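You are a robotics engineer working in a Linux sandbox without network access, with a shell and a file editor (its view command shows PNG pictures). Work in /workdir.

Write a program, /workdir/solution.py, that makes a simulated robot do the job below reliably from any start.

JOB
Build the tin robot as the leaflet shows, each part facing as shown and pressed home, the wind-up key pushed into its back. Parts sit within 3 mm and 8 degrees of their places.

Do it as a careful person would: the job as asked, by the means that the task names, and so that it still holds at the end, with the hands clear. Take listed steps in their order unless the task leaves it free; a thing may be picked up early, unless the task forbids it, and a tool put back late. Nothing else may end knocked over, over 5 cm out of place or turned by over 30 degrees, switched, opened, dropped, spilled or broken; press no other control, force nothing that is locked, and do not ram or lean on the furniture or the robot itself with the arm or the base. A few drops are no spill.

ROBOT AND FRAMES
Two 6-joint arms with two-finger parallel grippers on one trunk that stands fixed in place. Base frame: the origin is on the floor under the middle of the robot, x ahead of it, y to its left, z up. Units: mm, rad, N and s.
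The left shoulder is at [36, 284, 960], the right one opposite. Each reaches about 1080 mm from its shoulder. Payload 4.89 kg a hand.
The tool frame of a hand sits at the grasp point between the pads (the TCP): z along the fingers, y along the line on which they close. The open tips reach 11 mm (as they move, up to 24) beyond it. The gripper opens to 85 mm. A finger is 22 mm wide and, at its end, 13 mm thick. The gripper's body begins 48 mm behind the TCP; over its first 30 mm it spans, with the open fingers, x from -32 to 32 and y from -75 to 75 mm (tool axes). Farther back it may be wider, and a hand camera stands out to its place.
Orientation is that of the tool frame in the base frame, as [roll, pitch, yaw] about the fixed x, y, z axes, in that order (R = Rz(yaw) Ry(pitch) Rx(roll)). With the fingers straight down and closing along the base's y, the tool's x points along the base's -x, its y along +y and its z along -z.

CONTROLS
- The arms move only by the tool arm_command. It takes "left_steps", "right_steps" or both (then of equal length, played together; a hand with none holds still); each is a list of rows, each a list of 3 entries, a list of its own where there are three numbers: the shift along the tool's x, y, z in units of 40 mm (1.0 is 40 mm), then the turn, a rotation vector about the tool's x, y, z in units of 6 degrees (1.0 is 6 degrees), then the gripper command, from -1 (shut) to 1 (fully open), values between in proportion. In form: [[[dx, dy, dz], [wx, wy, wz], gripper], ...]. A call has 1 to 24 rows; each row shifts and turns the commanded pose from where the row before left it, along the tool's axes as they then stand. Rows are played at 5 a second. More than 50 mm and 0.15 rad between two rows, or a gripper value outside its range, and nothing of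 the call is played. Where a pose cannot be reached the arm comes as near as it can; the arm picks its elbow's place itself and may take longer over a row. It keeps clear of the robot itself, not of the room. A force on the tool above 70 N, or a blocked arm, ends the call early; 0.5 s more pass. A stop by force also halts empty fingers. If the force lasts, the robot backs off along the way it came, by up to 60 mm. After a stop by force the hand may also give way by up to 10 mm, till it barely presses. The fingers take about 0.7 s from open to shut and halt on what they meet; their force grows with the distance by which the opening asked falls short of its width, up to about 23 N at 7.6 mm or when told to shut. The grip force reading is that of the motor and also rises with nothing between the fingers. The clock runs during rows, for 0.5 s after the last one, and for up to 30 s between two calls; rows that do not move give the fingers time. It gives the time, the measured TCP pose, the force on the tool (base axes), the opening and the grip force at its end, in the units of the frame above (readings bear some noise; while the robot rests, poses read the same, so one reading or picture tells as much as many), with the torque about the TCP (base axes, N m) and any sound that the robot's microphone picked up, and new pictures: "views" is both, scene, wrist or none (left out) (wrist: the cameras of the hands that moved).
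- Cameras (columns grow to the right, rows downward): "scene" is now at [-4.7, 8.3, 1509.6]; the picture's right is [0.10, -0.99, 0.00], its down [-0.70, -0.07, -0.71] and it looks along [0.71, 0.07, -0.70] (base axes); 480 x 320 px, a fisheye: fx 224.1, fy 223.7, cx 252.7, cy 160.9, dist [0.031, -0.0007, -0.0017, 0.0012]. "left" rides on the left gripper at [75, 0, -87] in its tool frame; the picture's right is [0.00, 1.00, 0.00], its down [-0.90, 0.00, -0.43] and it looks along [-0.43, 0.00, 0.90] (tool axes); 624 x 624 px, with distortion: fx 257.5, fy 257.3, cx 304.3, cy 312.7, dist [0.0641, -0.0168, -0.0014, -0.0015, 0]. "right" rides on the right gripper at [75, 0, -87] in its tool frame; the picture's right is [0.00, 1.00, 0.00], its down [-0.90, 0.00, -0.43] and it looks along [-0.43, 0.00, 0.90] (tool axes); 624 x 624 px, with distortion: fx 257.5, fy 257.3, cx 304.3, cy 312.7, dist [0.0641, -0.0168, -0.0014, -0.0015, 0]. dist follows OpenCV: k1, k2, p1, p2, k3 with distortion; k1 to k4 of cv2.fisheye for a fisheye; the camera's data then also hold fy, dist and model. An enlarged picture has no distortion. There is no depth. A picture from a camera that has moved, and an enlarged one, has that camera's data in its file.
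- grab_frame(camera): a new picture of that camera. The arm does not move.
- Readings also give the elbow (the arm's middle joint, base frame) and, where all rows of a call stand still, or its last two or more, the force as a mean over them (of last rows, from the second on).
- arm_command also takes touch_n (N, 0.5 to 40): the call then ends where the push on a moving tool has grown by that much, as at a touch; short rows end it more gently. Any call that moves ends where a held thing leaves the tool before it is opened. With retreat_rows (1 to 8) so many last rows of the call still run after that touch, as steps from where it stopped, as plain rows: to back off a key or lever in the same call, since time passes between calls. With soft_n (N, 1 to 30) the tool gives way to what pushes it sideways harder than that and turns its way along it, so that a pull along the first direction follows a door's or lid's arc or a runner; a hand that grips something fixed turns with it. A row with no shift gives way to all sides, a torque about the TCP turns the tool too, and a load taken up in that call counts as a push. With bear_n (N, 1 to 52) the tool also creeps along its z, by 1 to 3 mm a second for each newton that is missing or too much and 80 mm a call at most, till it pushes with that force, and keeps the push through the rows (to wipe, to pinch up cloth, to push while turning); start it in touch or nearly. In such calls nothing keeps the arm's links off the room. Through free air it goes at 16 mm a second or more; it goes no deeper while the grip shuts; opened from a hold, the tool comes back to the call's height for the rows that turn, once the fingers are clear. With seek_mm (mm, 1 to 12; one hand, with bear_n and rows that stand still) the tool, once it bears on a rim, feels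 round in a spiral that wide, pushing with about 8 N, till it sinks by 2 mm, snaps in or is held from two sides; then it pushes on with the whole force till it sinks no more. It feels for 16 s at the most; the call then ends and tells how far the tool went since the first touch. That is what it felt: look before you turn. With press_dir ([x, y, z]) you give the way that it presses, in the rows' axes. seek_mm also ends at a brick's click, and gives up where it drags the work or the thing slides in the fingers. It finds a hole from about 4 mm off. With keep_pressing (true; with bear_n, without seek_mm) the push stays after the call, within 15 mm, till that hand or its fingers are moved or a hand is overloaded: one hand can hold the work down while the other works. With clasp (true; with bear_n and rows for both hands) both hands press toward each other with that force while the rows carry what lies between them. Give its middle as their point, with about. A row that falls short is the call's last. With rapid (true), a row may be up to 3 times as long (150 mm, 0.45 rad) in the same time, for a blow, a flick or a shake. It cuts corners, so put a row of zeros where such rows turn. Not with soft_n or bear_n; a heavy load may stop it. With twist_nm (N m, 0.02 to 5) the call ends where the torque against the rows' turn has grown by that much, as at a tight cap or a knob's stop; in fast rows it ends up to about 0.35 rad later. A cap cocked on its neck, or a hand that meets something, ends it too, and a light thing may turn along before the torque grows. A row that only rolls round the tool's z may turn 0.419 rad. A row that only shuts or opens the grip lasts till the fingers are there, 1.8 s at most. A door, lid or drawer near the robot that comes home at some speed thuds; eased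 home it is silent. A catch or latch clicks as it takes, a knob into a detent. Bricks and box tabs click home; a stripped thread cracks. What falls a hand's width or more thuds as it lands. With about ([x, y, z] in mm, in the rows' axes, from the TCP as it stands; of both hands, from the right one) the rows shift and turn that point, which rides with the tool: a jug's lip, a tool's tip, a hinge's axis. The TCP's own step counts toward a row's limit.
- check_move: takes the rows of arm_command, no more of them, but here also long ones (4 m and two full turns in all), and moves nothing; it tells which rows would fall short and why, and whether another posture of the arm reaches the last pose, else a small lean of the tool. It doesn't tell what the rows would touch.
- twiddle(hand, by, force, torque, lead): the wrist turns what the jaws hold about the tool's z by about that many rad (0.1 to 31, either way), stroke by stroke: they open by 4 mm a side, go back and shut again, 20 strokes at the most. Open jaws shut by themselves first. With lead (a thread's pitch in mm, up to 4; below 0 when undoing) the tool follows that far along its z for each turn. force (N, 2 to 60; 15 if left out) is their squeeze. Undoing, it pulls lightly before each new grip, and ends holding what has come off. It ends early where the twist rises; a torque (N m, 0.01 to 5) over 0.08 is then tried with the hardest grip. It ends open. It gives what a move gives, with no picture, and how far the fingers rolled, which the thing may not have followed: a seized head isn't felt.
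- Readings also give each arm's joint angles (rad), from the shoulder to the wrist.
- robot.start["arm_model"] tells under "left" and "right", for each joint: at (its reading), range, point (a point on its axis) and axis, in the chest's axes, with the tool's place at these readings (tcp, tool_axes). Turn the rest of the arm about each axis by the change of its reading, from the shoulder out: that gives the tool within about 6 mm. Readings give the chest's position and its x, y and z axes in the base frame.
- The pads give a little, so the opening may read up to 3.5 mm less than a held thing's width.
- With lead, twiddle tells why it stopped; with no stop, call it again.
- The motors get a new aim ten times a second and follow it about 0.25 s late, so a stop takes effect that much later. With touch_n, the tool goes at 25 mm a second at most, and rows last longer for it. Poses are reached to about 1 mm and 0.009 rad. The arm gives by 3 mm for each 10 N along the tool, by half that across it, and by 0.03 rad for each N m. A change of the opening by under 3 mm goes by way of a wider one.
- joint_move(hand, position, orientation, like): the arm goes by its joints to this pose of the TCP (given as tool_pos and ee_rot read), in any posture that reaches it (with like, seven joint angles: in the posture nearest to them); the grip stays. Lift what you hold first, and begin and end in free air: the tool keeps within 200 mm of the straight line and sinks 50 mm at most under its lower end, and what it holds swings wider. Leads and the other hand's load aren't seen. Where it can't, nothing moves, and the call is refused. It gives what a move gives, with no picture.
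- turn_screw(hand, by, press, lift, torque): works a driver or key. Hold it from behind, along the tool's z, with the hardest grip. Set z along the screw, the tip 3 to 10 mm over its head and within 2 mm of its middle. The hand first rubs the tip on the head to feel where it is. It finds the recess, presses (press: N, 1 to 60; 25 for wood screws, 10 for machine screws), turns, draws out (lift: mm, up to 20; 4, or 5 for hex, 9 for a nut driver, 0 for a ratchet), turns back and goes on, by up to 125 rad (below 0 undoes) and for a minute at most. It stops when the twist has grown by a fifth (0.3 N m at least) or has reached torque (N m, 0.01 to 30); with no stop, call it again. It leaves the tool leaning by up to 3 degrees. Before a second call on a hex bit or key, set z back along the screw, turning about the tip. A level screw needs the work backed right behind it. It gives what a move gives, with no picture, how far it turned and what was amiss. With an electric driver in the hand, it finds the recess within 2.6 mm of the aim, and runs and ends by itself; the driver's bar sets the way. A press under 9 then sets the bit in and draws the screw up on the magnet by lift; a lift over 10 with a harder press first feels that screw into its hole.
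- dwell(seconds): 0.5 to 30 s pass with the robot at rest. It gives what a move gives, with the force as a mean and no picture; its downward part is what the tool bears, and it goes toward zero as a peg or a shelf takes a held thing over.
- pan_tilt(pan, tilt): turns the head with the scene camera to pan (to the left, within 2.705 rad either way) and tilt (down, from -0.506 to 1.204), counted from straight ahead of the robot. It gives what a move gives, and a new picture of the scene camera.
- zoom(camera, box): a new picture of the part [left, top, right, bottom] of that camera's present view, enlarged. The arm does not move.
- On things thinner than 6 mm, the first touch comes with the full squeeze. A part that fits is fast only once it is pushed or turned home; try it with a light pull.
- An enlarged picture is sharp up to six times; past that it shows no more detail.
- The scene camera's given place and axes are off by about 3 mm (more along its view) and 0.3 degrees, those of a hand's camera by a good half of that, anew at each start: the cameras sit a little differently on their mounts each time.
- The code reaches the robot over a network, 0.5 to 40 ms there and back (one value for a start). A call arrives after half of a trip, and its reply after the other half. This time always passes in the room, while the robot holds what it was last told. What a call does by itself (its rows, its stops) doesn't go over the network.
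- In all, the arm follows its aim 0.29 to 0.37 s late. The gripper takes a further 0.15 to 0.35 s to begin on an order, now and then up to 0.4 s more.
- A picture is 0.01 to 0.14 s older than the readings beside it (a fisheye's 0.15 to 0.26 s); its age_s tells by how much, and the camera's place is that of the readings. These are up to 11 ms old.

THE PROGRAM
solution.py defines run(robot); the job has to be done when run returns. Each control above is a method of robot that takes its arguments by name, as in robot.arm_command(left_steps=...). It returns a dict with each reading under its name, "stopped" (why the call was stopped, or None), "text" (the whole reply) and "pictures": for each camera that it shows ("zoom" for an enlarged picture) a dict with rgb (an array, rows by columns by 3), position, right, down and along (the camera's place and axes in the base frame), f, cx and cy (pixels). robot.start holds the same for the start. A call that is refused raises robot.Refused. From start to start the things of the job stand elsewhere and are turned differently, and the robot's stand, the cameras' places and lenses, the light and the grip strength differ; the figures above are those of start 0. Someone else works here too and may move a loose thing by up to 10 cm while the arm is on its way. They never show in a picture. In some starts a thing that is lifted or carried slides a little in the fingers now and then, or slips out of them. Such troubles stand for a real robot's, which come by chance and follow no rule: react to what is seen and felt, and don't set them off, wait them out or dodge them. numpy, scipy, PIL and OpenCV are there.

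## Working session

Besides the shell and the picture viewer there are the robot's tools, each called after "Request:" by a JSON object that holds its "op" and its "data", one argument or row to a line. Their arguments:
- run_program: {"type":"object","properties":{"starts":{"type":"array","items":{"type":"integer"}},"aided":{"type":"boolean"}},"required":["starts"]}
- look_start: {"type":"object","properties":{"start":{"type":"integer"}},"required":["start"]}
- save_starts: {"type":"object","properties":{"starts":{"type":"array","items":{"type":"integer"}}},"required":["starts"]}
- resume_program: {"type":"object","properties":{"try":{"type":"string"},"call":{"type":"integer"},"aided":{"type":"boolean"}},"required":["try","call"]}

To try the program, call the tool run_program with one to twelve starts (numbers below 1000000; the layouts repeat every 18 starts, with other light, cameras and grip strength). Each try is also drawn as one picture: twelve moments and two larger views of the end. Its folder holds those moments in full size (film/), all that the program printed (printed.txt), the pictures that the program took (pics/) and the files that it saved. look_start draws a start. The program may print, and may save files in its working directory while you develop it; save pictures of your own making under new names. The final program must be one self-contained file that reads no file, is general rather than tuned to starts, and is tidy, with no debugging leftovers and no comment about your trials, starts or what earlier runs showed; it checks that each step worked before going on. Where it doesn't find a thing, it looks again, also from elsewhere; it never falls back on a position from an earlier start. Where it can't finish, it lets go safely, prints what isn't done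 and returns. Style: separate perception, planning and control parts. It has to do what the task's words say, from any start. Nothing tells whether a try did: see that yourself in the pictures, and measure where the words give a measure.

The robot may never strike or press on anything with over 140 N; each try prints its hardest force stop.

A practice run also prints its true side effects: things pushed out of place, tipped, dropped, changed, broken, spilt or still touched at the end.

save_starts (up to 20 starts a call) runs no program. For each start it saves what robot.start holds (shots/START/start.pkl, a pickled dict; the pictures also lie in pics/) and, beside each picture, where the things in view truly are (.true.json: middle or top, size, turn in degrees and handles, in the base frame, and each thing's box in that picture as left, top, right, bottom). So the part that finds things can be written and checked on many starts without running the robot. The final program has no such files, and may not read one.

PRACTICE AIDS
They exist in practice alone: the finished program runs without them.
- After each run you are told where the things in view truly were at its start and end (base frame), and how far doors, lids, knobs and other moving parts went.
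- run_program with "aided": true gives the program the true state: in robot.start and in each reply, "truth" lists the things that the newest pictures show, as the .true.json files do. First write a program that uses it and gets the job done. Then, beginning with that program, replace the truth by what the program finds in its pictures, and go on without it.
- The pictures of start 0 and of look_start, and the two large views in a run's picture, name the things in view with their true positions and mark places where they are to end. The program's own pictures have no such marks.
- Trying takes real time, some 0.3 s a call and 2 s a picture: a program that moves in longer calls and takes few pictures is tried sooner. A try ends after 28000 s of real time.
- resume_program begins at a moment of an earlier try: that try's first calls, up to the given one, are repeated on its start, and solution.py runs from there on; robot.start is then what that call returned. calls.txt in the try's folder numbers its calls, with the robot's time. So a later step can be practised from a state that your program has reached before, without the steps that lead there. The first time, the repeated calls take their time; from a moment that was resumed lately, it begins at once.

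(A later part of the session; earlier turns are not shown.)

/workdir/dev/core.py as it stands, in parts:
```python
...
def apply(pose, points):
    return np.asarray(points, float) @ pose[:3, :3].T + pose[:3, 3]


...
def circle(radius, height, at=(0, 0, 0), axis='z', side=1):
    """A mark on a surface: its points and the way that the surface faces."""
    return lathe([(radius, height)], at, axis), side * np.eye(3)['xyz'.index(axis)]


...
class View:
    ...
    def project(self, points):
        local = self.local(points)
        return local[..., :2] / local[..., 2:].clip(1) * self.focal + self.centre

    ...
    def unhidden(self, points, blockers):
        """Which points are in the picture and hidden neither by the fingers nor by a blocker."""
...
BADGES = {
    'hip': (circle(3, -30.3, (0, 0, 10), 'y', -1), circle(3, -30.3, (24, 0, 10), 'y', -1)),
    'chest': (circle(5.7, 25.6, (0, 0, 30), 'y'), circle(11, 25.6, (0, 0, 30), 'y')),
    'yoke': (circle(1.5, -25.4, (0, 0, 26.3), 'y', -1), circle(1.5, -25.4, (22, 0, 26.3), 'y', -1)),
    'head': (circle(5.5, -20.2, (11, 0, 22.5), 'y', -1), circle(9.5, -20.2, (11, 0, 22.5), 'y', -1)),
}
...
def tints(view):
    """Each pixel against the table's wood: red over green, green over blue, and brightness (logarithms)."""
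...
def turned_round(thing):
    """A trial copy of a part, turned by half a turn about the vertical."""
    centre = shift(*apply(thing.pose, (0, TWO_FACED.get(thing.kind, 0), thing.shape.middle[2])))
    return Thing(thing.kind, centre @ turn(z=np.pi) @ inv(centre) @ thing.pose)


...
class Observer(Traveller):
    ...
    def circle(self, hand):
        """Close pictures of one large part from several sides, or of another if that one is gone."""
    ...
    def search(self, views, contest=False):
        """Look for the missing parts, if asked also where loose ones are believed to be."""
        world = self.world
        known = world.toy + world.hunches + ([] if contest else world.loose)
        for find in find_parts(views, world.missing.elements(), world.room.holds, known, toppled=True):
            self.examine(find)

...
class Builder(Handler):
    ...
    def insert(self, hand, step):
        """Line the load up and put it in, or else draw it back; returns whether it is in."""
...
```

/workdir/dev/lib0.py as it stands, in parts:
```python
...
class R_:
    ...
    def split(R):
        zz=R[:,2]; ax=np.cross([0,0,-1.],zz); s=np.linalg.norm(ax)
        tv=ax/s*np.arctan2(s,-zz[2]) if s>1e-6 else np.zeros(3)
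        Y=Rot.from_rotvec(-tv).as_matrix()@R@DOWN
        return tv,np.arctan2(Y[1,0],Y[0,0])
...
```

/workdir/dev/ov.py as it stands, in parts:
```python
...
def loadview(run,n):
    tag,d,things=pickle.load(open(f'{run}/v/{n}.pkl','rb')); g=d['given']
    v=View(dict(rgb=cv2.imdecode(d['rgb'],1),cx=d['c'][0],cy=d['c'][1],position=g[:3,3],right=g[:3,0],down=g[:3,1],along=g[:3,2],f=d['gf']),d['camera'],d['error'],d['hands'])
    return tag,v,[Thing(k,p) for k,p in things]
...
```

```bash
cd /workdir; grep -n "yoke\|TROUBLE" runs/033_start15/trace.txt | grep -v "fit search" | cut -c1-330 | head -40; sed -n 1,14p runs/033_start15/trace.txt | cut -c1-260; cat dev/trace.py
```

```text
6:[92 c41]   badge yoke 891.5,123.1,-107 19 -0.02
7:[94 c43]   badge yoke 891.4,123.3,-107 20 0.31
8:[94 c43] found lamp 567.1,-87.1,-102; hip 664.1,144.1,-106; lamp 582.1,-235.3,131; beacon 871.1,-307.9,-127; collar 681.4,-499.3,149; key 646.1,-296.3,63; arm 773.4,-373.1,89; feet 669.7,-193.2,-61; chest 780.1,128.3,17; arm 803.6,-92.3,-22; motor 726.1,-295.9,-155; panel 801.0,-470.1,163; aerial 871.7,-258.7,161; head 663.3,-
35:[203 c87] TROUBLE in take the feet is not where it should be
192:[618 c296] == state 10 yoke call 296 cpu 101
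193:[625 c300]   fit take [90] yoke 0.42/533 [1.4 0.2 0. ] r[ 0.   0.  -0.6]
195:[631 c302]   took yoke 891.6,123.2,-107 left w 10.2 (10.4) tilt 0 [-0.7  0.   0.8] r[0. 0. 0.]
196:[636 c305]   fit line_up [91, 92] toy 0.41/1928 [-1.8  1.1 -0. ] r[ 0.1 -0.   0.4] | yoke 0.45/816 [-0.2  0.6 -0.1] r[ 0.3 -0.1  0.3]
197:[636 c305]   fit line_up [91, 92] yoke 0.44/816 [ 0. -0.  0.] r[-0.1  0.  -0. ]
202:[648 c313]   fit shortfalls [93] yoke 0.50/501 [-0.2  0.4 -1.1] r[-0.1 -0.2  0.2]
296:[888 c440]   fit shortfalls [122, 123] yoke 0.53/617 [ 0.1 -0.  -1.3] r[-0.  -0.1  0.2]
[11 c12]   calib {'left': '[ 0.3  1.7 -0.4] [0.16, 0.02, 0.01] -1.2', 'right': '[ 0.3  0.5 -1.5] [-0.15, -0.16, -0.14] -0.2'} shares lam74 hip71 lam74 bea75 col76 key45 arm52 fee58 che44 arm44 mot65 pan54 aer69 hea43 aer66 yok50 leg42 leg41
[71 c32]   calib {'left': '[ 0.8  0.6 -0.3] [0.06, -0.01, -0.03] -0.8', 'right': '[ 0.8  0.5 -1.5] [-0.13, -0.17, -0.15] 0.1'} shares lam56 hip55 lam74 bea75 col76 key45 arm52 fee55 che44 arm43 mot65 pan54 aer69 hea39 aer45 yok49 leg35 leg45
[79 c34]   badge hip 662.9,144.8,-106 16 1.05
[87 c37]   badge chest 777.9,134.0,-163 17 -0.42
[90 c39]   badge head 663.6,-41.6,0 18 1.03
[92 c41]   badge yoke 891.5,123.1,-107 19 -0.02
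[94 c43]   badge yoke 891.4,123.3,-107 20 0.31
[94 c43] found lamp 567.1,-87.1,-102; hip 664.1,144.1,-106; lamp 582.1,-235.3,131; beacon 871.1,-307.9,-127; collar 681.4,-499.3,149; key 646.1,-296.3,63; arm 773.4,-373.1,89; feet 669.7,-193.2,-61; chest 780.1,128.3,17; arm 803.6,-92.3,-22; motor 726.1,-295.9
[105 c46]   fit take [21] hip 0.48/350 [ 0.3  0.1 -0. ] r[-0. -0. -0.]
[114 c51]    shut 57.1
[114 c51]   took hip 664.4,144.2,-106 right w 57.1 (57.0) tilt 15 [ 0.4 -0.  -0. ] r[ 0. -0.  0.]
[114 c51]   put hip 680.0,210.0,-135 tilt 15
[117 c53]    > r {'soft_n': 30, 'touch_n': 3} [-0.1 -0.5  0.5] w 57.1 z 764.6 stopped in row 22 (right hand): the force on the t 
[125 c56]   fit put_down [22] hip 0.53/352 [-1.1 -0.1  0. ] r[-0.   0.  -0.3]


# ---- development harness (not part of the final program)
import pickle, time, traceback, os, copy
np.set_printoptions(precision=1, suppress=True, linewidth=200)
RESUME = None
STOP_AFTER = None
_B = [None]; _N = [0]; _PIC = [0]; _TAG = ['']
_out = open('trace.txt', 'w')
def say(*a):
    b = _B[0]
    print(f"[{b.body.state['time']:.0f} c{_N[0]}]" if b else '', *a, file=_out, flush=True)
def P(p): return f'{p[:3,3]} r{np.degrees(rotvec(p))}'
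class Counting:
    def __init__(s, r): s._r = r; s.start = r.start; s.Refused = r.Refused
    def __getattr__(s, n):
        f = getattr(s._r, n)
        def g(**k):
            _N[0] += 1; rep = f(**k)
            if n != 'zoom':
                extra = [l[:50] for l in rep['text'].split('\n') if not any(x in l for x in ('_tool_pos', '_ee_rot', '_ft_force', '_torque', '_grip_width', '_grasp_force', 'joint angles', '_elbow', 'chest ', 'head pan', 'time:', 'mean force', 'joints allow', 'stops so far'))]
                if extra or rep['stopped'] or 'bear_n' in k:
                    h = 'left' if 'left_steps' in k else 'right'
                    say('   >', h[0], {a: b for a, b in k.items() if 'steps' not in a}, np.array(rep[h + '_ft_force']), 'w', rep[h + '_grip_width'], 'z', rep[h + '_tool_pos'][2], ' | '.join(extra), '' if not rep['stopped'] or rep['stopped'][:20] in rep['text'] else rep['stopped'])
            return rep
        return g
_look = Hand.look
def look(self, point, radius):
    v = _look(self, point, radius); v.n = _PIC[0]; _PIC[0] += 1
    d = norm((self.tool @ CAMERA_IN_TOOL)[:3, 3] - v.given[:3, 3])
    if d > 1.6: say('   moving picture', v.n, round(d, 2))
    dump(v, []); return v
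Hand.look = look
def dump(v, things):
    os.makedirs('v', exist_ok=True)
    pickle.dump((_TAG[0], dict(rgb=cv2.imencode('.jpg', v.rgb, [1, 97, cv2.IMWRITE_JPEG_SAMPLING_FACTOR, cv2.IMWRITE_JPEG_SAMPLING_FACTOR_444])[1], given=v.given, gf=v.given_focal, c=v.centre, hands=v.hands, camera=v.camera, error=v.error), [(t.kind, t.pose) for t in things]), open(f'v/{v.n}.pkl', 'wb'))
_seek = seek
def seek(group, views, *a, **k):
    if not hasattr(group, 'p0'): group.p0 = group.things[0].pose
    return _seek(group, views, *a, **k)
_fit = fit
def fit(groups, views, *a, **k):
    for g in groups:
        if not hasattr(g, 'p0'): g.p0 = g.things[0].pose
    _fit(groups, views, *a, **k)
    if len(groups) > 3:
        say('  calib', {v.camera: f'{v.error[:3]} {np.degrees(v.error[3:6]).round(2).tolist()} {1000*v.error[6]:.1f}' for v in views}, 'shares', ' '.join(f'{g.things[0].kind[:3]}{g.share*100:.0f}' for g in groups))
    else:
        say('  fit', _TAG[0], [v.n for v in views], ' | '.join(f'{g.things[-1].kind if len(g.things)==1 else "toy"} {g.share:.2f}/{g.length:.0f} {P(inv(g.frame) @ g.things[0].pose @ inv(g.p0) @ g.frame)}' for g in groups))
    for v in views: dump(v, [t for g in groups for t in g.things])
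def wrapm(name, before=None, after=None):
    f = getattr(Builder, name)
    def g(self, *a, **k):
        old = _TAG[0]; _TAG[0] = name
        if before: before(self, *a, **k)
        try: r = f(self, *a, **k)
        except Trouble as e:
            if not getattr(e, 'said', 0): say('TROUBLE in', name, e); e.said = 1
            raise
        finally: _TAG[0] = old
        if after: after(self, r, *a, **k)
        return r
    setattr(Builder, name, g)
def save(self, name):
    st = dict(world=self.world, hands={n: {k: v for k, v in h.__dict__.items() if k != 'body'} for n, h in self.hands.items()}, extra={k: v for k, v in self.__dict__.items() if k not in ('body', 'hands', 'world') and k[0] != '_'}, n=_N[0])
    class Pk(pickle.Pickler):
        def reducer_override(s, o):
            if type(o).__name__ in ('World', 'Room', 'Thing', 'Boxes'): return _blank, (type(o).__name__,), o.__dict__
            if type(o).__name__ in ('Grasp', 'Step'): return _tuple, (type(o).__name__, tuple(o))
            return NotImplemented
        def persistent_id(s, o): return o.__name__ if o is _blank or o is _tuple else None
    Pk(open(f's{_N[0]}.pkl', 'wb')).dump(st); say('== state', name, f'call {_N[0]} cpu {time.process_time():.0f}')
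def _blank(n): return globals()[n].__new__(globals()[n])
def _tuple(n, t): return globals()[n](*t)
def load(self, path):
    class Up(pickle.Unpickler):
        def persistent_load(s, n): return globals()[n]
    st = Up(open(path, 'rb')).load(); self.world = st['world']; self.__dict__.update(st['extra']); _N[0] = st['n']
    for n, d in st['hands'].items(): self.hands[n].__dict__.update(d)
class Stop(BaseException): pass
def at_step(self):
    save(self, f'{len(self.world.toy)} {PARTS[len(self.world.toy)]}')
    if STOP_AFTER is not None and len(self.world.toy) > STOP_AFTER: raise Stop
def lst(T): return '; '.join(f'{t.kind} {t.middle[0]:.1f},{t.middle[1]:.1f},{np.degrees(yaw_of(t.pose)):.0f}' + ('' if t.upright else f' up{t.pose[2,:3]}') for t in T)
def pre_look(s):
    if s.world: save(s, 'look_around')
    s._known = {id(t) for t in s.world.loose} if s.world else set(); s._keep = list(s.world.loose) if s.world else []
def surveyed(s, r):
    say('found', lst([t for t in s.world.loose if id(t) not in s._known]), 'MISSING' * bool(s.world.missing), *s.world.missing.elements()); s._keep = []
wrapm('lay_foundation', lambda s: save(s, 'foundation'))
wrapm('do_step', at_step)
wrapm('take', None, lambda s, h, t, g: say('  took', lst([t]), h.name, f'w {h.width} ({g.width:.1f}) tilt {np.degrees(np.arccos(min(1,-h.tool[2,2]))):.0f}', P(h.hold @ g.grip)))
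wrapm('insert', None, lambda s, r, h, st: say(f'  insert {r}', P(inv(s.world.toy[0].pose @ st.seat) @ h.tool @ h.hold)))
wrapm('shortfalls', None, lambda s, r, *a: say('  short', [x if x is None else round(float(x), 1) for x in r]))
wrapm('nudge', lambda s, t: say('  NUDGE', lst([t])))
wrapm('push', lambda s, st, f: say('  PUSH', st.kind, f))
wrapm('put_down', lambda s, h, p, **k: say('  put', lst([Thing(h.load.kind, p)]), f'tilt {np.degrees(np.arccos(min(1,-(p@inv(h.hold))[2,2]))):.0f}'))
for _n in ('line_up', 'go', 'tell_front', 'set_free', 'inspect', 'search', 'review', 'work', 'circle'): wrapm(_n)
wrapm('look_around', pre_look, surveyed)
_fingers = Hand.fingers
def fingers(self, width):
    _fingers(self, width)
    if _TAG[0] == 'take' and width < 1: say('   shut', self.width)
Hand.fingers = fingers
_find = find_parts
def find_parts(views, wanted, allowed, known=(), toppled=False):
    wanted = list(wanted); r = _find(views, wanted, allowed, known, toppled)
    if wanted and toppled:
        say('  find', wanted, [getattr(v, 'n', 0) for v in views], [(lst([t]), round(x, 2)) for t, x in r.items()])
        for v in views: dump(v, list(r))
    return r
_ident = identify
def identify(views, kinds, allowed, known):
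    t0 = time.process_time(); t, s = _ident(views, kinds, allowed, known)
    say('  ident', kinds, [v.n for v in views], lst([t]) if t else None, round(float(s), 2), f'{time.process_time()-t0:.0f}s')
    for v in views: dump(v, [t] if t else [])
    return t, s
_badge = badge_evidence
def badge_evidence(t, v, b):
    r = _badge(t, v, b)
    if r: say('  badge', lst([t]), v.n, round(float(r), 2)); dump(v, [t])
    return r
TIME_CAP = 2200
_check = Hand.check_load
def check_load(self):
    if self.body.state['time'] > TIME_CAP and not _STOPPED: _STOPPED.append(1); raise Stop
    if self.load and self.width < self.grasp.width - 5: say('  SLIP', self.load.kind, 'w', self.width, self.tool[:3, 3])
    _check(self)
_STOPPED = []
Hand.check_load = check_load
_run = run
def run(robot):
    global RESUME
    if robot.start.get('time', 1) < 0.5: RESUME = None
    if RESUME: robot.start['pictures'] = {h: None for h in HANDS}
    init = Builder.__init__
    def init2(self, r):
        init(self, r)
        if RESUME:
            load(self, RESUME)
            if 'left_tool_pos' not in self.body.state: self.body.state = r.dwell(seconds=0.5)
        _B[0] = self
    Builder.__init__ = init2
    try: _run(Counting(robot))
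    except Stop: pass
    except Exception: say(traceback.format_exc()); print(traceback.format_exc()[-600:])
    b = _B[0]; save(b, 'end')
    if b.world and b.world.toy: say('toy', P(b.world.toy[0].pose))
    print('parts', len(b.world.toy), 'time', b.body.state['time'], 'calls', _N[0], 'cpu', round(time.process_time()))
```

```bash
cd /workdir; cat dev/crop.py; cat dev/ov.py; grep -h "badge" runs/0[23]*/trace.txt | awk '{print $4, $NF}' | sort -k1,1 -k2,2n | awk '{a[$1]=a[$1]" "$2} END{for(k in a) print k":"a[k]}'
```

```text
import sys; sys.path.insert(0,'/workdir/dev')
from ov import *
run,idx=sys.argv[1],eval(sys.argv[2]); cols=int(sys.argv[3]); size=int(sys.argv[4]); rad=float(sys.argv[5])
ims=[]
for n in idx:
    tag,v,T=loadview(run,abs(n)); c=v.project(T[0].middle); h=int(rad*v.scale(T[0].middle)); im=draw(v,T if n>=0 else [])[::-1,::-1]
    im=cv2.getRectSubPix(np.ascontiguousarray(im),(2*h,2*h),tuple(c.tolist()))[::-1,::-1]
    im=np.ascontiguousarray(cv2.resize(im,(size,size),interpolation=cv2.INTER_CUBIC)); cv2.putText(im,str(n),(5,25),0,.8,(255,255,255),2); ims.append(im)
ims+=[ims[0]*0]*(-len(ims)%cols)
cv2.imwrite('/tmp/ov.png',np.vstack([np.hstack(ims[i:i+cols]) for i in range(0,len(ims),cols)]))
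import sys; sys.path.insert(0,'/workdir/dev')
from core import *
import pickle
def loadview(run,n):
    tag,d,things=pickle.load(open(f'{run}/v/{n}.pkl','rb')); g=d['given']
    v=View(dict(rgb=cv2.imdecode(d['rgb'],1),cx=d['c'][0],cy=d['c'][1],position=g[:3,3],right=g[:3,0],down=g[:3,1],along=g[:3,2],f=d['gf']),d['camera'],d['error'],d['hands'])
    return tag,v,[Thing(k,p) for k,p in things]
def draw(v,T,tag=''):
    im=np.ascontiguousarray(v.rgb[...,::-1])
    for t in T:
        p,d,w=visible_edges([t],v,T,1.2)
        for q,a in zip(v.project(p),w): cv2.circle(im,tuple((q*4).round().astype(int).tolist()),3,(255,0,255) if a>.5 else (255,255,0),-1,cv2.LINE_AA,2)
    im=np.ascontiguousarray(im[::-1,::-1]); cv2.putText(im,tag,(5,25),0,.8,(255,255,255),2); return im
if __name__=='__main__':
    run,idx=sys.argv[1],eval(sys.argv[2]); cols=int(sys.argv[3]) if len(sys.argv)>3 else 3; size=int(sys.argv[4]) if len(sys.argv)>4 else 500
    ims=[]
    for n in idx:
        tag,v,T=loadview(run,abs(n)); ims.append(cv2.resize(draw(v,T if n>=0 else [],f'{n} {tag}'),(size,size),interpolation=cv2.INTER_AREA))
    ims+=[ims[0]*0]*(-len(ims)%cols)
    cv2.imwrite('/tmp/ov.png',np.vstack([np.hstack(ims[i:i+cols]) for i in range(0,len(ims),cols)]))
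yoke: -0.48 -0.47 -0.46 -0.42 -0.39 -0.38 -0.36 -0.34 -0.02 0.19 0.31 0.84 0.87 0.89 0.96 0.98 0.99 1.02 1.07 1.1 1.23 1.37 1.46
chest: -0.49 -0.49 -0.49 -0.48 -0.48 -0.48 -0.47 -0.47 -0.47 -0.46 -0.46 -0.46 -0.46 -0.46 -0.45 -0.45 -0.45 -0.42 -0.42 -0.42 -0.42 -0.4 -0.39 -0.38 -0.38 -0.37 0.9 0.92 0.94
hip: -0.48 -0.47 -0.43 -0.4 -0.37 -0.36 -0.31 -0.31 0.37 0.85 0.85 0.89 0.93 0.94 0.95 0.99 1.01 1.01 1.05 1.05 1.06 1.1 1.13 1.17 1.3
head: -0.5 -0.49 -0.47 0.95 1.02 1.03 1.06 1.07 1.09 1.12 1.18 1.19 1.22 1.23 1.23 1.23 1.24 1.25 1.27 1.3 1.34 1.35 1.43
```

```bash
cd /workdir; python3 dev/crop.py runs/033_start15 "[19,-19,20,-20]" 2 700 70; grep "badge yoke\|badge hip" runs/0[23]*/trace.txt | awk '$NF>-0.35 && $NF<0.8'
```

```text
runs/029_start7/trace.txt:[81 c35]   badge hip 729.7,184.0,-127 16 -0.31
runs/029_start7/trace.txt:[84 c37]   badge yoke 894.0,65.4,-88 17 0.19
runs/030_start8/trace.txt:[1364 c582]   badge hip 971.0,128.8,-40 216 0.37
runs/032_start11/trace.txt:[77 c34]   badge hip 970.7,413.4,-116 16 -0.31
runs/032_start13/trace.txt:[79 c35]   badge yoke 928.7,170.9,-114 17 -0.34
runs/033_start15/trace.txt:[92 c41]   badge yoke 891.5,123.1,-107 19 -0.02
runs/033_start15/trace.txt:[94 c43]   badge yoke 891.4,123.3,-107 20 0.31
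```

View /tmp/ov.png

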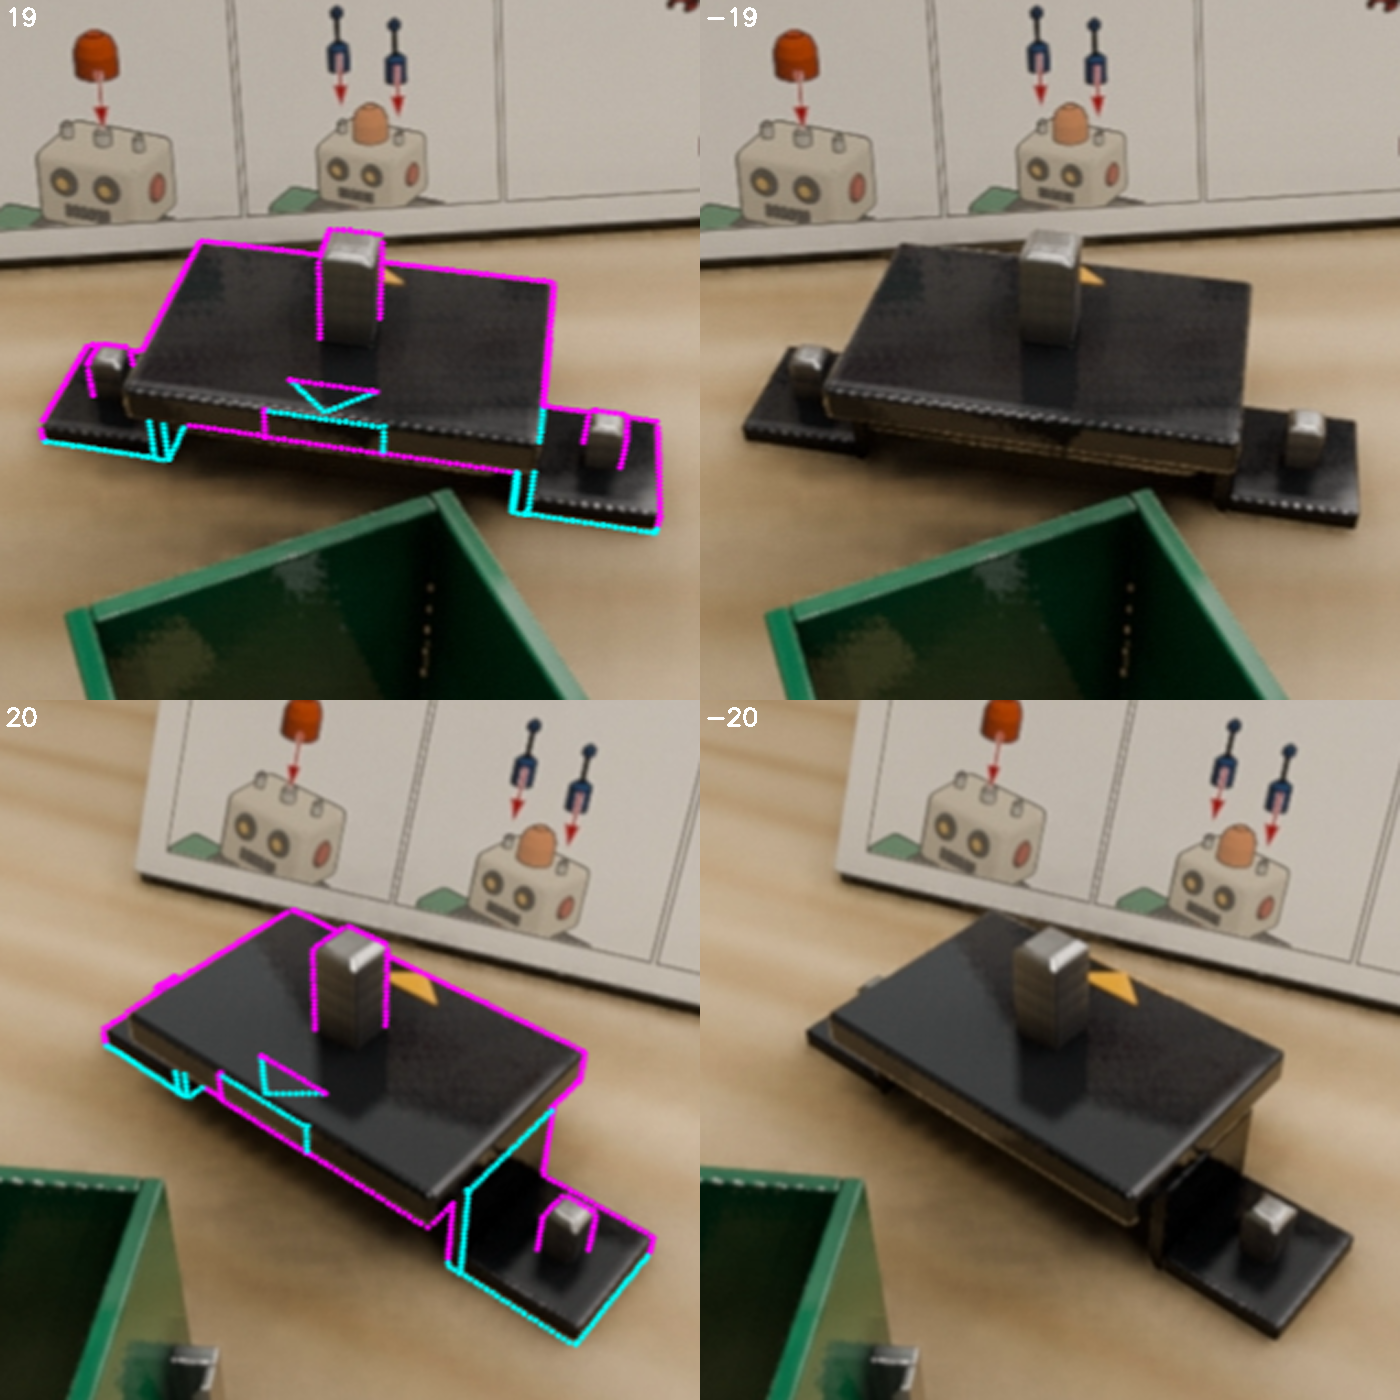

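```bash
cd /workdir; cat > dev/t_badge.py <<'EOF'
import sys; sys.path.insert(0,'/workdir/dev')
from ov import *
import glob
np.set_printoptions(precision=2,suppress=True,linewidth=200)
rows=[]
for tr in sorted(glob.glob('runs/0[23]*/trace.txt')):
    run=tr[:-10]
    for l in open(tr):
        if '  badge ' in l:
            w=l.split(); n=int(w[-2]); r=float(w[-1])
            try: tag,v,T=loadview(run,n)
            except Exception as e: continue
            if len(T)!=1 or T[0].kind!=w[3]: continue
            t=T[0]; out=[]
            for pts,_ in BADGES[t.kind]:
                p=apply(t.pose,pts); u,q=v.project(p).round().astype(int).clip(0,len(v.rgb)-1).T
                out.append([np.median(m[q,u]) for m in tints(v)])
            rows.append((t.kind,r,run[5:],n,np.array(out)))
for k,r,run,n,o in sorted(rows,key=lambda x:x[:2]): print(k,r,run,n,o[0],o[1],o[0]-o[1])
EOF
python3 dev/t_badge.py
```

```text
chest -0.49 029_start7 18 [-0.82  0.42 -1.38] [-0.79  0.41 -1.38] [-0.03  0.   -0.  ]
chest -0.49 031_start9 72 [-0.39  0.34 -0.96] [-0.38  0.34 -0.95] [-0.01  0.   -0.01]
chest -0.49 031_start9 93 [-0.39  0.35 -0.95] [-0.37  0.34 -0.93] [-0.02  0.01 -0.02]
chest -0.48 031_start9 15 [-0.4   0.35 -0.95] [-0.38  0.34 -0.95] [-0.02  0.01  0.  ]
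chest -0.48 031_start9 118 [-0.38  0.35 -0.96] [-0.37  0.34 -0.96] [-0.01  0.02  0.  ]
chest -0.48 033_start16 74 [-0.34  0.38 -0.99] [-0.36  0.37 -1.  ] [0.02 0.01 0.01]
chest -0.47 027_start1 19 [-0.39  0.44 -0.96] [-0.39  0.42 -0.96] [0.01 0.02 0.  ]
chest -0.47 029_start8 15 [-0.63  0.26 -0.39] [-0.64  0.26 -0.41] [0.01 0.01 0.02]
chest -0.47 032_start13 16 [-0.24  0.45 -0.86] [-0.24  0.43 -0.86] [ 0.    0.02 -0.  ]
chest -0.46 027_start2 14 [-0.44  0.33 -0.8 ] [-0.45  0.35 -0.79] [ 0.01 -0.01 -0.01]
chest -0.46 028_start5 36 [-0.36  0.34 -0.76] [-0.35  0.31 -0.78] [-0.    0.03  0.02]
chest -0.46 028_start6 198 [-0.75  0.49 -1.07] [-0.67  0.49 -1.07] [-0.07 -0.   -0.01]
chest -0.46 029_start8 199 [-0.69  0.22 -0.15] [-0.69  0.22 -0.17] [-0.   -0.    0.02]
chest -0.46 032_start12 16 [-0.4   0.44 -1.04] [-0.42  0.43 -1.08] [0.02 0.01 0.04]
chest -0.45 028_start6 19 [-0.46  0.45 -0.88] [-0.47  0.43 -0.92] [0.02 0.01 0.04]
chest -0.45 030_start8 16 [-0.62  0.25 -0.41] [-0.63  0.25 -0.44] [ 0.01 -0.    0.03]
chest -0.45 033_start17 14 [-0.49  0.35 -0.9 ] [-0.49  0.35 -0.94] [-0.01  0.01  0.04]
chest -0.42 027_start4 16 [-0.32  0.43 -1.14] [-0.33  0.45 -1.19] [ 0.01 -0.02  0.05]
chest -0.42 032_start10 16 [-0.35  0.34 -1.03] [-0.35  0.34 -1.07] [-0.    0.01  0.04]
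chest -0.42 033_start15 17 [-0.42  0.34 -0.81] [-0.45  0.36 -0.84] [ 0.03 -0.01  0.02]
chest -0.42 033_start16 15 [-0.42  0.34 -0.86] [-0.43  0.34 -0.9 ] [ 0.01 -0.    0.04]
chest -0.4 031_start9 196 [-0.37  0.35 -0.94] [-0.38  0.35 -0.98] [0.01 0.   0.04]
chest -0.39 031_start9 173 [-0.36  0.34 -0.93] [-0.38  0.36 -0.99] [ 0.02 -0.02  0.06]
chest -0.38 031_start9 143 [-0.36  0.31 -0.92] [-0.38  0.34 -0.97] [ 0.02 -0.03  0.06]
chest -0.38 031_start9 150 [-0.36  0.32 -0.93] [-0.38  0.35 -0.99] [ 0.01 -0.03  0.06]
chest -0.37 031_start9 219 [-0.36  0.32 -0.92] [-0.37  0.34 -0.98] [ 0.01 -0.02  0.06]
chest 0.9 032_start11 17 [ 0.29  1.86 -0.56] [-0.68  0.49 -1.09] [0.97 1.37 0.53]
chest 0.92 033_start14 14 [ 0.27  1.95 -0.46] [-0.59  0.5  -1.1 ] [0.86 1.45 0.63]
chest 0.94 027_start3 18 [ 0.22  1.69 -0.19] [-0.45  0.39 -0.95] [0.67 1.29 0.76]
head -0.5 027_start1 18 [ 0.06  0.2  -0.28] [ 0.05  0.2  -0.28] [ 0.01 -0.   -0.  ]
head -0.49 032_start12 19 [ 0.08  0.11 -0.21] [ 0.09  0.11 -0.2 ] [-0.01  0.   -0.  ]
head -0.47 032_start13 15 [ 0.13  0.27 -0.23] [ 0.13  0.28 -0.24] [ 0.   -0.01  0.  ]
head 0.95 033_start14 15 [ 0.08  0.17 -1.24] [ 0.08  0.25 -0.35] [-0.   -0.08 -0.9 ]
head 1.02 029_start7 19 [ 0.09  0.22 -1.02] [ 0.02  0.11 -0.2 ] [ 0.07  0.11 -0.82]
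head 1.03 033_start15 18 [ 0.09  0.19 -1.27] [ 0.08  0.19 -0.37] [ 0.02  0.01 -0.9 ]
head 1.06 033_start16 16 [ 0.11  0.26 -1.28] [ 0.1   0.29 -0.38] [ 0.01 -0.03 -0.9 ]
head 1.07 027_start2 16 [ 0.09  0.2  -1.36] [ 0.09  0.27 -0.4 ] [-0.   -0.07 -0.96]
head 1.09 028_start5 17 [ 0.1   0.21 -1.34] [ 0.12  0.32 -0.4 ] [-0.02 -0.1  -0.94]
head 1.12 028_start5 176 [ 0.15  0.24 -1.35] [ 0.18  0.36 -0.4 ] [-0.02 -0.12 -0.95]
head 1.18 033_start17 16 [ 0.09  0.25 -1.53] [ 0.07  0.23 -0.53] [ 0.02  0.02 -1.  ]
head 1.19 029_start8 344 [ 0.11  0.32 -1.29] [ 0.08  0.28 -0.3 ] [ 0.02  0.03 -0.99]
head 1.22 028_start6 18 [ 0.11  0.28 -1.29] [ 0.06  0.23 -0.29] [ 0.05  0.05 -1.  ]
head 1.23 029_start8 17 [ 0.08  0.16 -0.85] [-0.04 -0.06  0.13] [ 0.13  0.22 -0.99]
head 1.23 029_start8 294 [ 0.08  0.16 -0.85] [-0.05 -0.07  0.14] [ 0.12  0.23 -0.99]
head 1.23 029_start8 326 [ 0.08  0.15 -0.85] [-0.05 -0.07  0.15] [ 0.12  0.22 -1.  ]
head 1.24 031_start9 17 [ 0.08  0.14 -1.37] [ 0.08  0.21 -0.36] [-0.   -0.07 -1.01]
head 1.25 029_start8 267 [ 0.07  0.14 -0.81] [-0.05 -0.07  0.15] [ 0.12  0.21 -0.96]
head 1.27 030_start8 15 [ 0.08  0.18 -0.88] [-0.05 -0.06  0.13] [ 0.13  0.24 -1.01]
head 1.3 027_start3 16 [ 0.07  0.16 -1.48] [ 0.04  0.13 -0.42] [ 0.03  0.03 -1.06]
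head 1.34 032_start11 18 [ 0.1   0.18 -1.48] [ 0.08  0.15 -0.34] [ 0.02  0.04 -1.14]
head 1.35 027_start4 18 [ 0.1   0.19 -1.62] [ 0.09  0.28 -0.54] [ 0.02 -0.09 -1.08]
head 1.43 032_start10 18 [ 0.07  0.13 -1.4 ] [ 0.06  0.09 -0.22] [ 0.02  0.04 -1.17]
hip -0.48 030_start8 14 [ 0.16  0.36 -1.76] [ 0.17  0.37 -1.76] [-0.   -0.01 -0.  ]
hip -0.47 029_start8 14 [ 0.17  0.36 -1.77] [ 0.17  0.35 -1.75] [-0.01  0.01 -0.01]
hip -0.43 029_start8 140 [ 0.2   0.39 -1.75] [ 0.18  0.34 -1.78] [0.02 0.04 0.02]
hip -0.4 033_start16 14 [ 0.1   0.23 -1.33] [ 0.08  0.21 -1.28] [ 0.01  0.02 -0.05]
hip -0.37 033_start14 16 [ 0.17  0.35 -1.69] [ 0.14  0.3  -1.8 ] [0.03 0.05 0.12]
hip -0.36 029_start7 159 [ 0.13  0.27 -1.33] [ 0.16  0.36 -1.34] [-0.02 -0.09  0.01]
hip -0.31 029_start7 16 [ 0.15  0.32 -1.38] [ 0.14  0.3  -1.28] [ 0.01  0.02 -0.1 ]
hip -0.31 032_start11 16 [ 0.17  0.22 -2.03] [ 0.22  0.19 -2.15] [-0.05  0.03  0.13]
hip 0.37 030_start8 216 [ 0.14  1.08 -0.4 ] [-0.03  0.14 -0.54] [0.17 0.94 0.13]
hip 0.85 028_start6 132 [ 0.32  2.11 -0.37] [ 0.12  0.38 -1.41] [0.2  1.73 1.05]
hip 0.85 031_start9 56 [ 0.35  1.83 -0.64] [ 0.06  0.23 -1.69] [0.29 1.6  1.05]
hip 0.89 028_start6 146 [ 0.32  2.11 -0.38] [ 0.11  0.36 -1.43] [0.21 1.75 1.05]
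hip 0.93 027_start1 16 [ 0.32  2.06 -0.41] [ 0.1   0.28 -1.43] [0.22 1.78 1.02]
hip 0.94 028_start6 17 [ 0.35  1.94 -0.45] [ 0.15  0.39 -1.61] [0.2  1.55 1.16]
hip 0.95 032_start10 17 [ 0.34  1.88 -0.6 ] [ 0.14  0.35 -1.7 ] [0.19 1.53 1.1 ]
hip 0.99 031_start9 16 [ 0.33  1.9  -0.56] [ 0.09  0.23 -1.65] [0.24 1.68 1.1 ]
hip 1.01 032_start13 18 [ 0.4   1.98 -0.45] [ 0.14  0.31 -1.43] [0.26 1.67 0.98]
hip 1.01 033_start17 17 [ 0.32  2.07 -0.38] [ 0.09  0.29 -1.51] [0.23 1.79 1.13]
hip 1.05 027_start3 17 [ 0.33  1.95 -0.46] [ 0.08  0.19 -1.57] [0.25 1.76 1.1 ]
hip 1.05 033_start15 16 [ 0.35  1.91 -0.54] [ 0.18  0.37 -1.77] [0.17 1.55 1.23]
hip 1.06 032_start11 70 [ 0.28  2.24 -0.24] [ 0.12  0.23 -1.45] [0.16 2.01 1.21]
hip 1.1 028_start5 15 [ 0.4   1.91 -0.52] [ 0.16  0.31 -1.6 ] [0.24 1.6  1.07]
hip 1.13 027_start2 15 [ 0.31  2.18 -0.31] [ 0.14  0.24 -1.48] [0.17 1.95 1.17]
hip 1.17 032_start12 17 [ 0.33  2.2  -0.3 ] [ 0.09  0.22 -1.39] [0.24 1.97 1.08]
hip 1.3 027_start4 15 [ 0.28  2.39 -0.18] [ 0.06  0.09 -1.41] [0.22 2.29 1.23]
yoke -0.48 029_start8 244 [ 0.08  0.23 -1.36] [ 0.07  0.23 -1.37] [ 0.   -0.    0.01]
yoke -0.47 032_start10 19 [ 0.09  0.15 -1.86] [ 0.1   0.16 -1.83] [-0.01 -0.01 -0.03]
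yoke -0.46 030_start8 17 [ 0.08  0.26 -1.34] [ 0.09  0.29 -1.29] [-0.01 -0.03 -0.05]
yoke -0.42 029_start8 16 [ 0.08  0.28 -1.34] [ 0.09  0.27 -1.28] [-0.01  0.01 -0.06]
yoke -0.39 033_start14 17 [ 0.13  0.28 -1.49] [ 0.11  0.37 -1.43] [ 0.02 -0.09 -0.06]
yoke -0.38 032_start12 18 [ 0.09  0.15 -1.36] [ 0.07  0.17 -1.3 ] [ 0.02 -0.01 -0.06]
yoke -0.36 033_start16 112 [ 0.13  0.34 -1.42] [ 0.1   0.29 -1.39] [ 0.03  0.06 -0.03]
yoke -0.34 032_start13 17 [ 0.14  0.29 -1.12] [ 0.14  0.25 -1.03] [-0.01  0.04 -0.09]
yoke -0.02 033_start15 19 [ 0.11  0.19 -1.51] [ 0.09  0.2  -1.22] [ 0.02 -0.01 -0.29]
yoke 0.19 029_start7 17 [ 0.13  0.24 -1.47] [ 0.12  0.25 -1.04] [ 0.01 -0.02 -0.43]
yoke 0.31 033_start15 20 [ 0.09  0.16 -0.92] [ 0.12  0.3  -1.38] [-0.03 -0.14  0.45]
yoke 0.84 028_start6 16 [ 0.32  1.85 -0.59] [ 0.12  0.31 -1.57] [0.2  1.53 0.98]
yoke 0.87 027_start3 19 [ 0.27  1.74 -0.52] [ 0.09  0.21 -1.49] [0.18 1.53 0.97]
yoke 0.89 028_start6 226 [ 0.31  1.79 -0.59] [ 0.12  0.36 -1.61] [0.19 1.43 1.02]
yoke 0.96 027_start4 87 [ 0.33  2.04 -0.32] [ 0.12  0.32 -1.37] [0.21 1.71 1.05]
yoke 0.98 032_start11 19 [ 0.32  2.07 -0.28] [ 0.13  0.25 -1.35] [0.19 1.82 1.07]
yoke 0.99 033_start17 15 [ 0.33  2.03 -0.34] [ 0.13  0.25 -1.39] [0.21 1.78 1.05]
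yoke 1.02 033_start16 17 [ 0.35  1.93 -0.38] [ 0.12  0.33 -1.47] [0.23 1.6  1.09]
yoke 1.07 027_start4 17 [ 0.35  2.03 -0.3 ] [ 0.09  0.26 -1.4 ] [0.26 1.76 1.1 ]
yoke 1.1 028_start5 16 [ 0.38  1.95 -0.38] [ 0.14  0.22 -1.32] [0.25 1.74 0.94]
yoke 1.23 027_start1 17 [ 0.32  2.06 -0.33] [ 0.15  0.28 -1.63] [0.18 1.78 1.29]
yoke 1.37 027_start2 17 [ 0.29  2.06 -0.31] [ 0.08  0.13 -1.79] [0.2  1.93 1.48]
yoke 1.46 031_start9 18 [ 0.23  0.74 -0.22] [ 0.06  0.12 -1.65] [0.17 0.62 1.43]
```

```bash
cd /workdir; cat > dev/t_badge2.py <<'EOF'
import sys; sys.path.insert(0,'/workdir/dev')
from ov import *
import glob,re
np.set_printoptions(precision=2,suppress=True,linewidth=200)
ARROW=(circle(1.2,30.4,(0,-19.3,0)),circle(1.2,30.4,(22,-19.3,0)))
def ev(t,v,marks,bl):
    out=[]
    for pts,_ in marks:
        p=apply(t.pose,pts); s=v.unhidden(p,{t,*bl})
        if s.mean()<.5: return None
        u,q=v.project(p[s]).round().astype(int).T
        out.append([np.median(m[q,u]) for m in tints(v)])
    d=np.subtract(*out); return round(float(-d[2] if t.kind=='head' else d[1]),2)
rows=[]
for tr in sorted(glob.glob('runs/02[6-9]*/trace.txt')+glob.glob('runs/03*/trace.txt')):
    run=tr[:-10]; done=set()
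    for l in open(tr):
        m=re.search(r'fit line_up \[(\d+), (\d+)\] (hip|chest|yoke|head) ',l)
        if m:
            res=[]
            for n in (int(m[1]),int(m[2])):
                tag,v,T=loadview(run,n); t=T[-1]
                res.append((ev(t,v,BADGES[t.kind],[]),ev(turned_round(t),v,BADGES[t.kind],[])))
                if t.kind=='yoke': res.append(('arrow',ev(t,v,ARROW,[]),ev(turned_round(t),v,ARROW,[])))
            rows.append((m[3],run[5:],m[2],res))
for r in sorted(rows): print(*r)
EOF
python3 dev/t_badge2.py
```

```text
chest 026_start0 59 [(None, None), (None, 0.04)]
chest 027_start1 61 [(None, None), (None, 0.05)]
chest 027_start2 52 [(None, None), (None, 0.02)]
chest 027_start4 51 [(None, None), (None, 0.05)]
chest 028_start6 201 [(None, None), (None, 0.1)]
chest 029_start8 202 [(None, None), (None, 0.16)]
chest 032_start10 52 [(None, None), (None, 0.04)]
chest 032_start11 83 [(None, None), (None, 0.09)]
chest 032_start12 69 [(None, None), (None, 0.06)]
chest 032_start13 98 [(None, None), (None, 0.02)]
chest 033_start14 50 [(None, None), (None, 0.03)]
chest 033_start15 74 [(None, None), (None, 0.08)]
chest 033_start16 77 [(None, None), (None, 0.05)]
chest 033_start17 73 [(None, None), (None, 0.03)]
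head 026_start0 95 [(None, None), (None, None)]
head 027_start1 106 [(None, None), (None, None)]
head 027_start2 105 [(None, None), (None, None)]
head 027_start4 108 [(None, None), (None, None)]
head 029_start8 347 [(None, None), (None, None)]
head 032_start10 84 [(None, None), (None, None)]
head 032_start11 130 [(None, None), (None, None)]
head 032_start12 105 [(None, None), (None, None)]
head 032_start13 162 [(None, None), (None, None)]
head 033_start14 84 [(None, None), (None, None)]
head 033_start15 108 [(None, None), (None, None)]
head 033_start16 133 [(None, None), (None, None)]
head 033_start17 107 [(None, None), (None, None)]
hip 026_start0 51 [(None, None), (None, None)]
hip 027_start1 53 [(None, None), (None, None)]
hip 027_start2 44 [(None, None), (None, None)]
hip 027_start4 43 [(None, None), (None, None)]
hip 028_start6 151 [(None, None), (None, None)]
hip 029_start7 162 [(None, None), (None, None)]
hip 029_start8 143 [(None, None), (None, None)]
hip 032_start10 44 [(None, None), (None, None)]
hip 032_start11 73 [(None, None), (None, None)]
hip 032_start12 59 [(None, None), (None, None)]
hip 032_start13 71 [(None, None), (None, None)]
hip 033_start14 42 [(None, None), (None, None)]
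hip 033_start15 64 [(None, None), (None, None)]
hip 033_start15 66 [(None, None), (None, None)]
hip 033_start16 55 [(None, None), (None, None)]
hip 033_start17 63 [(None, None), (None, None)]
yoke 026_start0 77 [(None, None), ('arrow', None, None), (1.88, None), ('arrow', 0.11, None)]
yoke 027_start1 79 [(None, None), ('arrow', None, None), (1.95, None), ('arrow', 0.18, None)]
yoke 027_start2 74 [(None, None), ('arrow', None, None), (1.92, None), ('arrow', 0.12, None)]
yoke 027_start4 92 [(None, None), ('arrow', None, None), (1.86, None), ('arrow', 0.07, None)]
yoke 028_start6 229 [(None, None), ('arrow', None, None), (1.87, None), ('arrow', 0.88, None)]
yoke 029_start8 249 [(None, None), ('arrow', None, None), (1.96, None), ('arrow', 0.12, None)]
yoke 032_start10 68 [(None, None), ('arrow', None, None), (2.02, None), ('arrow', 0.13, None)]
yoke 032_start11 99 [(None, None), ('arrow', None, None), (1.84, None), ('arrow', 0.04, None)]
yoke 032_start12 87 [(None, None), ('arrow', None, None), (2.17, None), ('arrow', 0.36, None)]
yoke 032_start13 116 [(None, None), ('arrow', None, None), (1.7, None), ('arrow', 0.37, None)]
yoke 033_start14 68 [(None, None), ('arrow', None, None), (1.92, None), ('arrow', 0.25, None)]
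yoke 033_start15 92 [(None, None), ('arrow', None, None), (-0.06, None), ('arrow', -0.03, None)]
yoke 033_start16 115 [(None, None), ('arrow', None, None), (1.92, None), ('arrow', 0.14, None)]
yoke 033_start17 89 [(None, None), ('arrow', None, None), (1.75, None), ('arrow', 0.12, None)]
```

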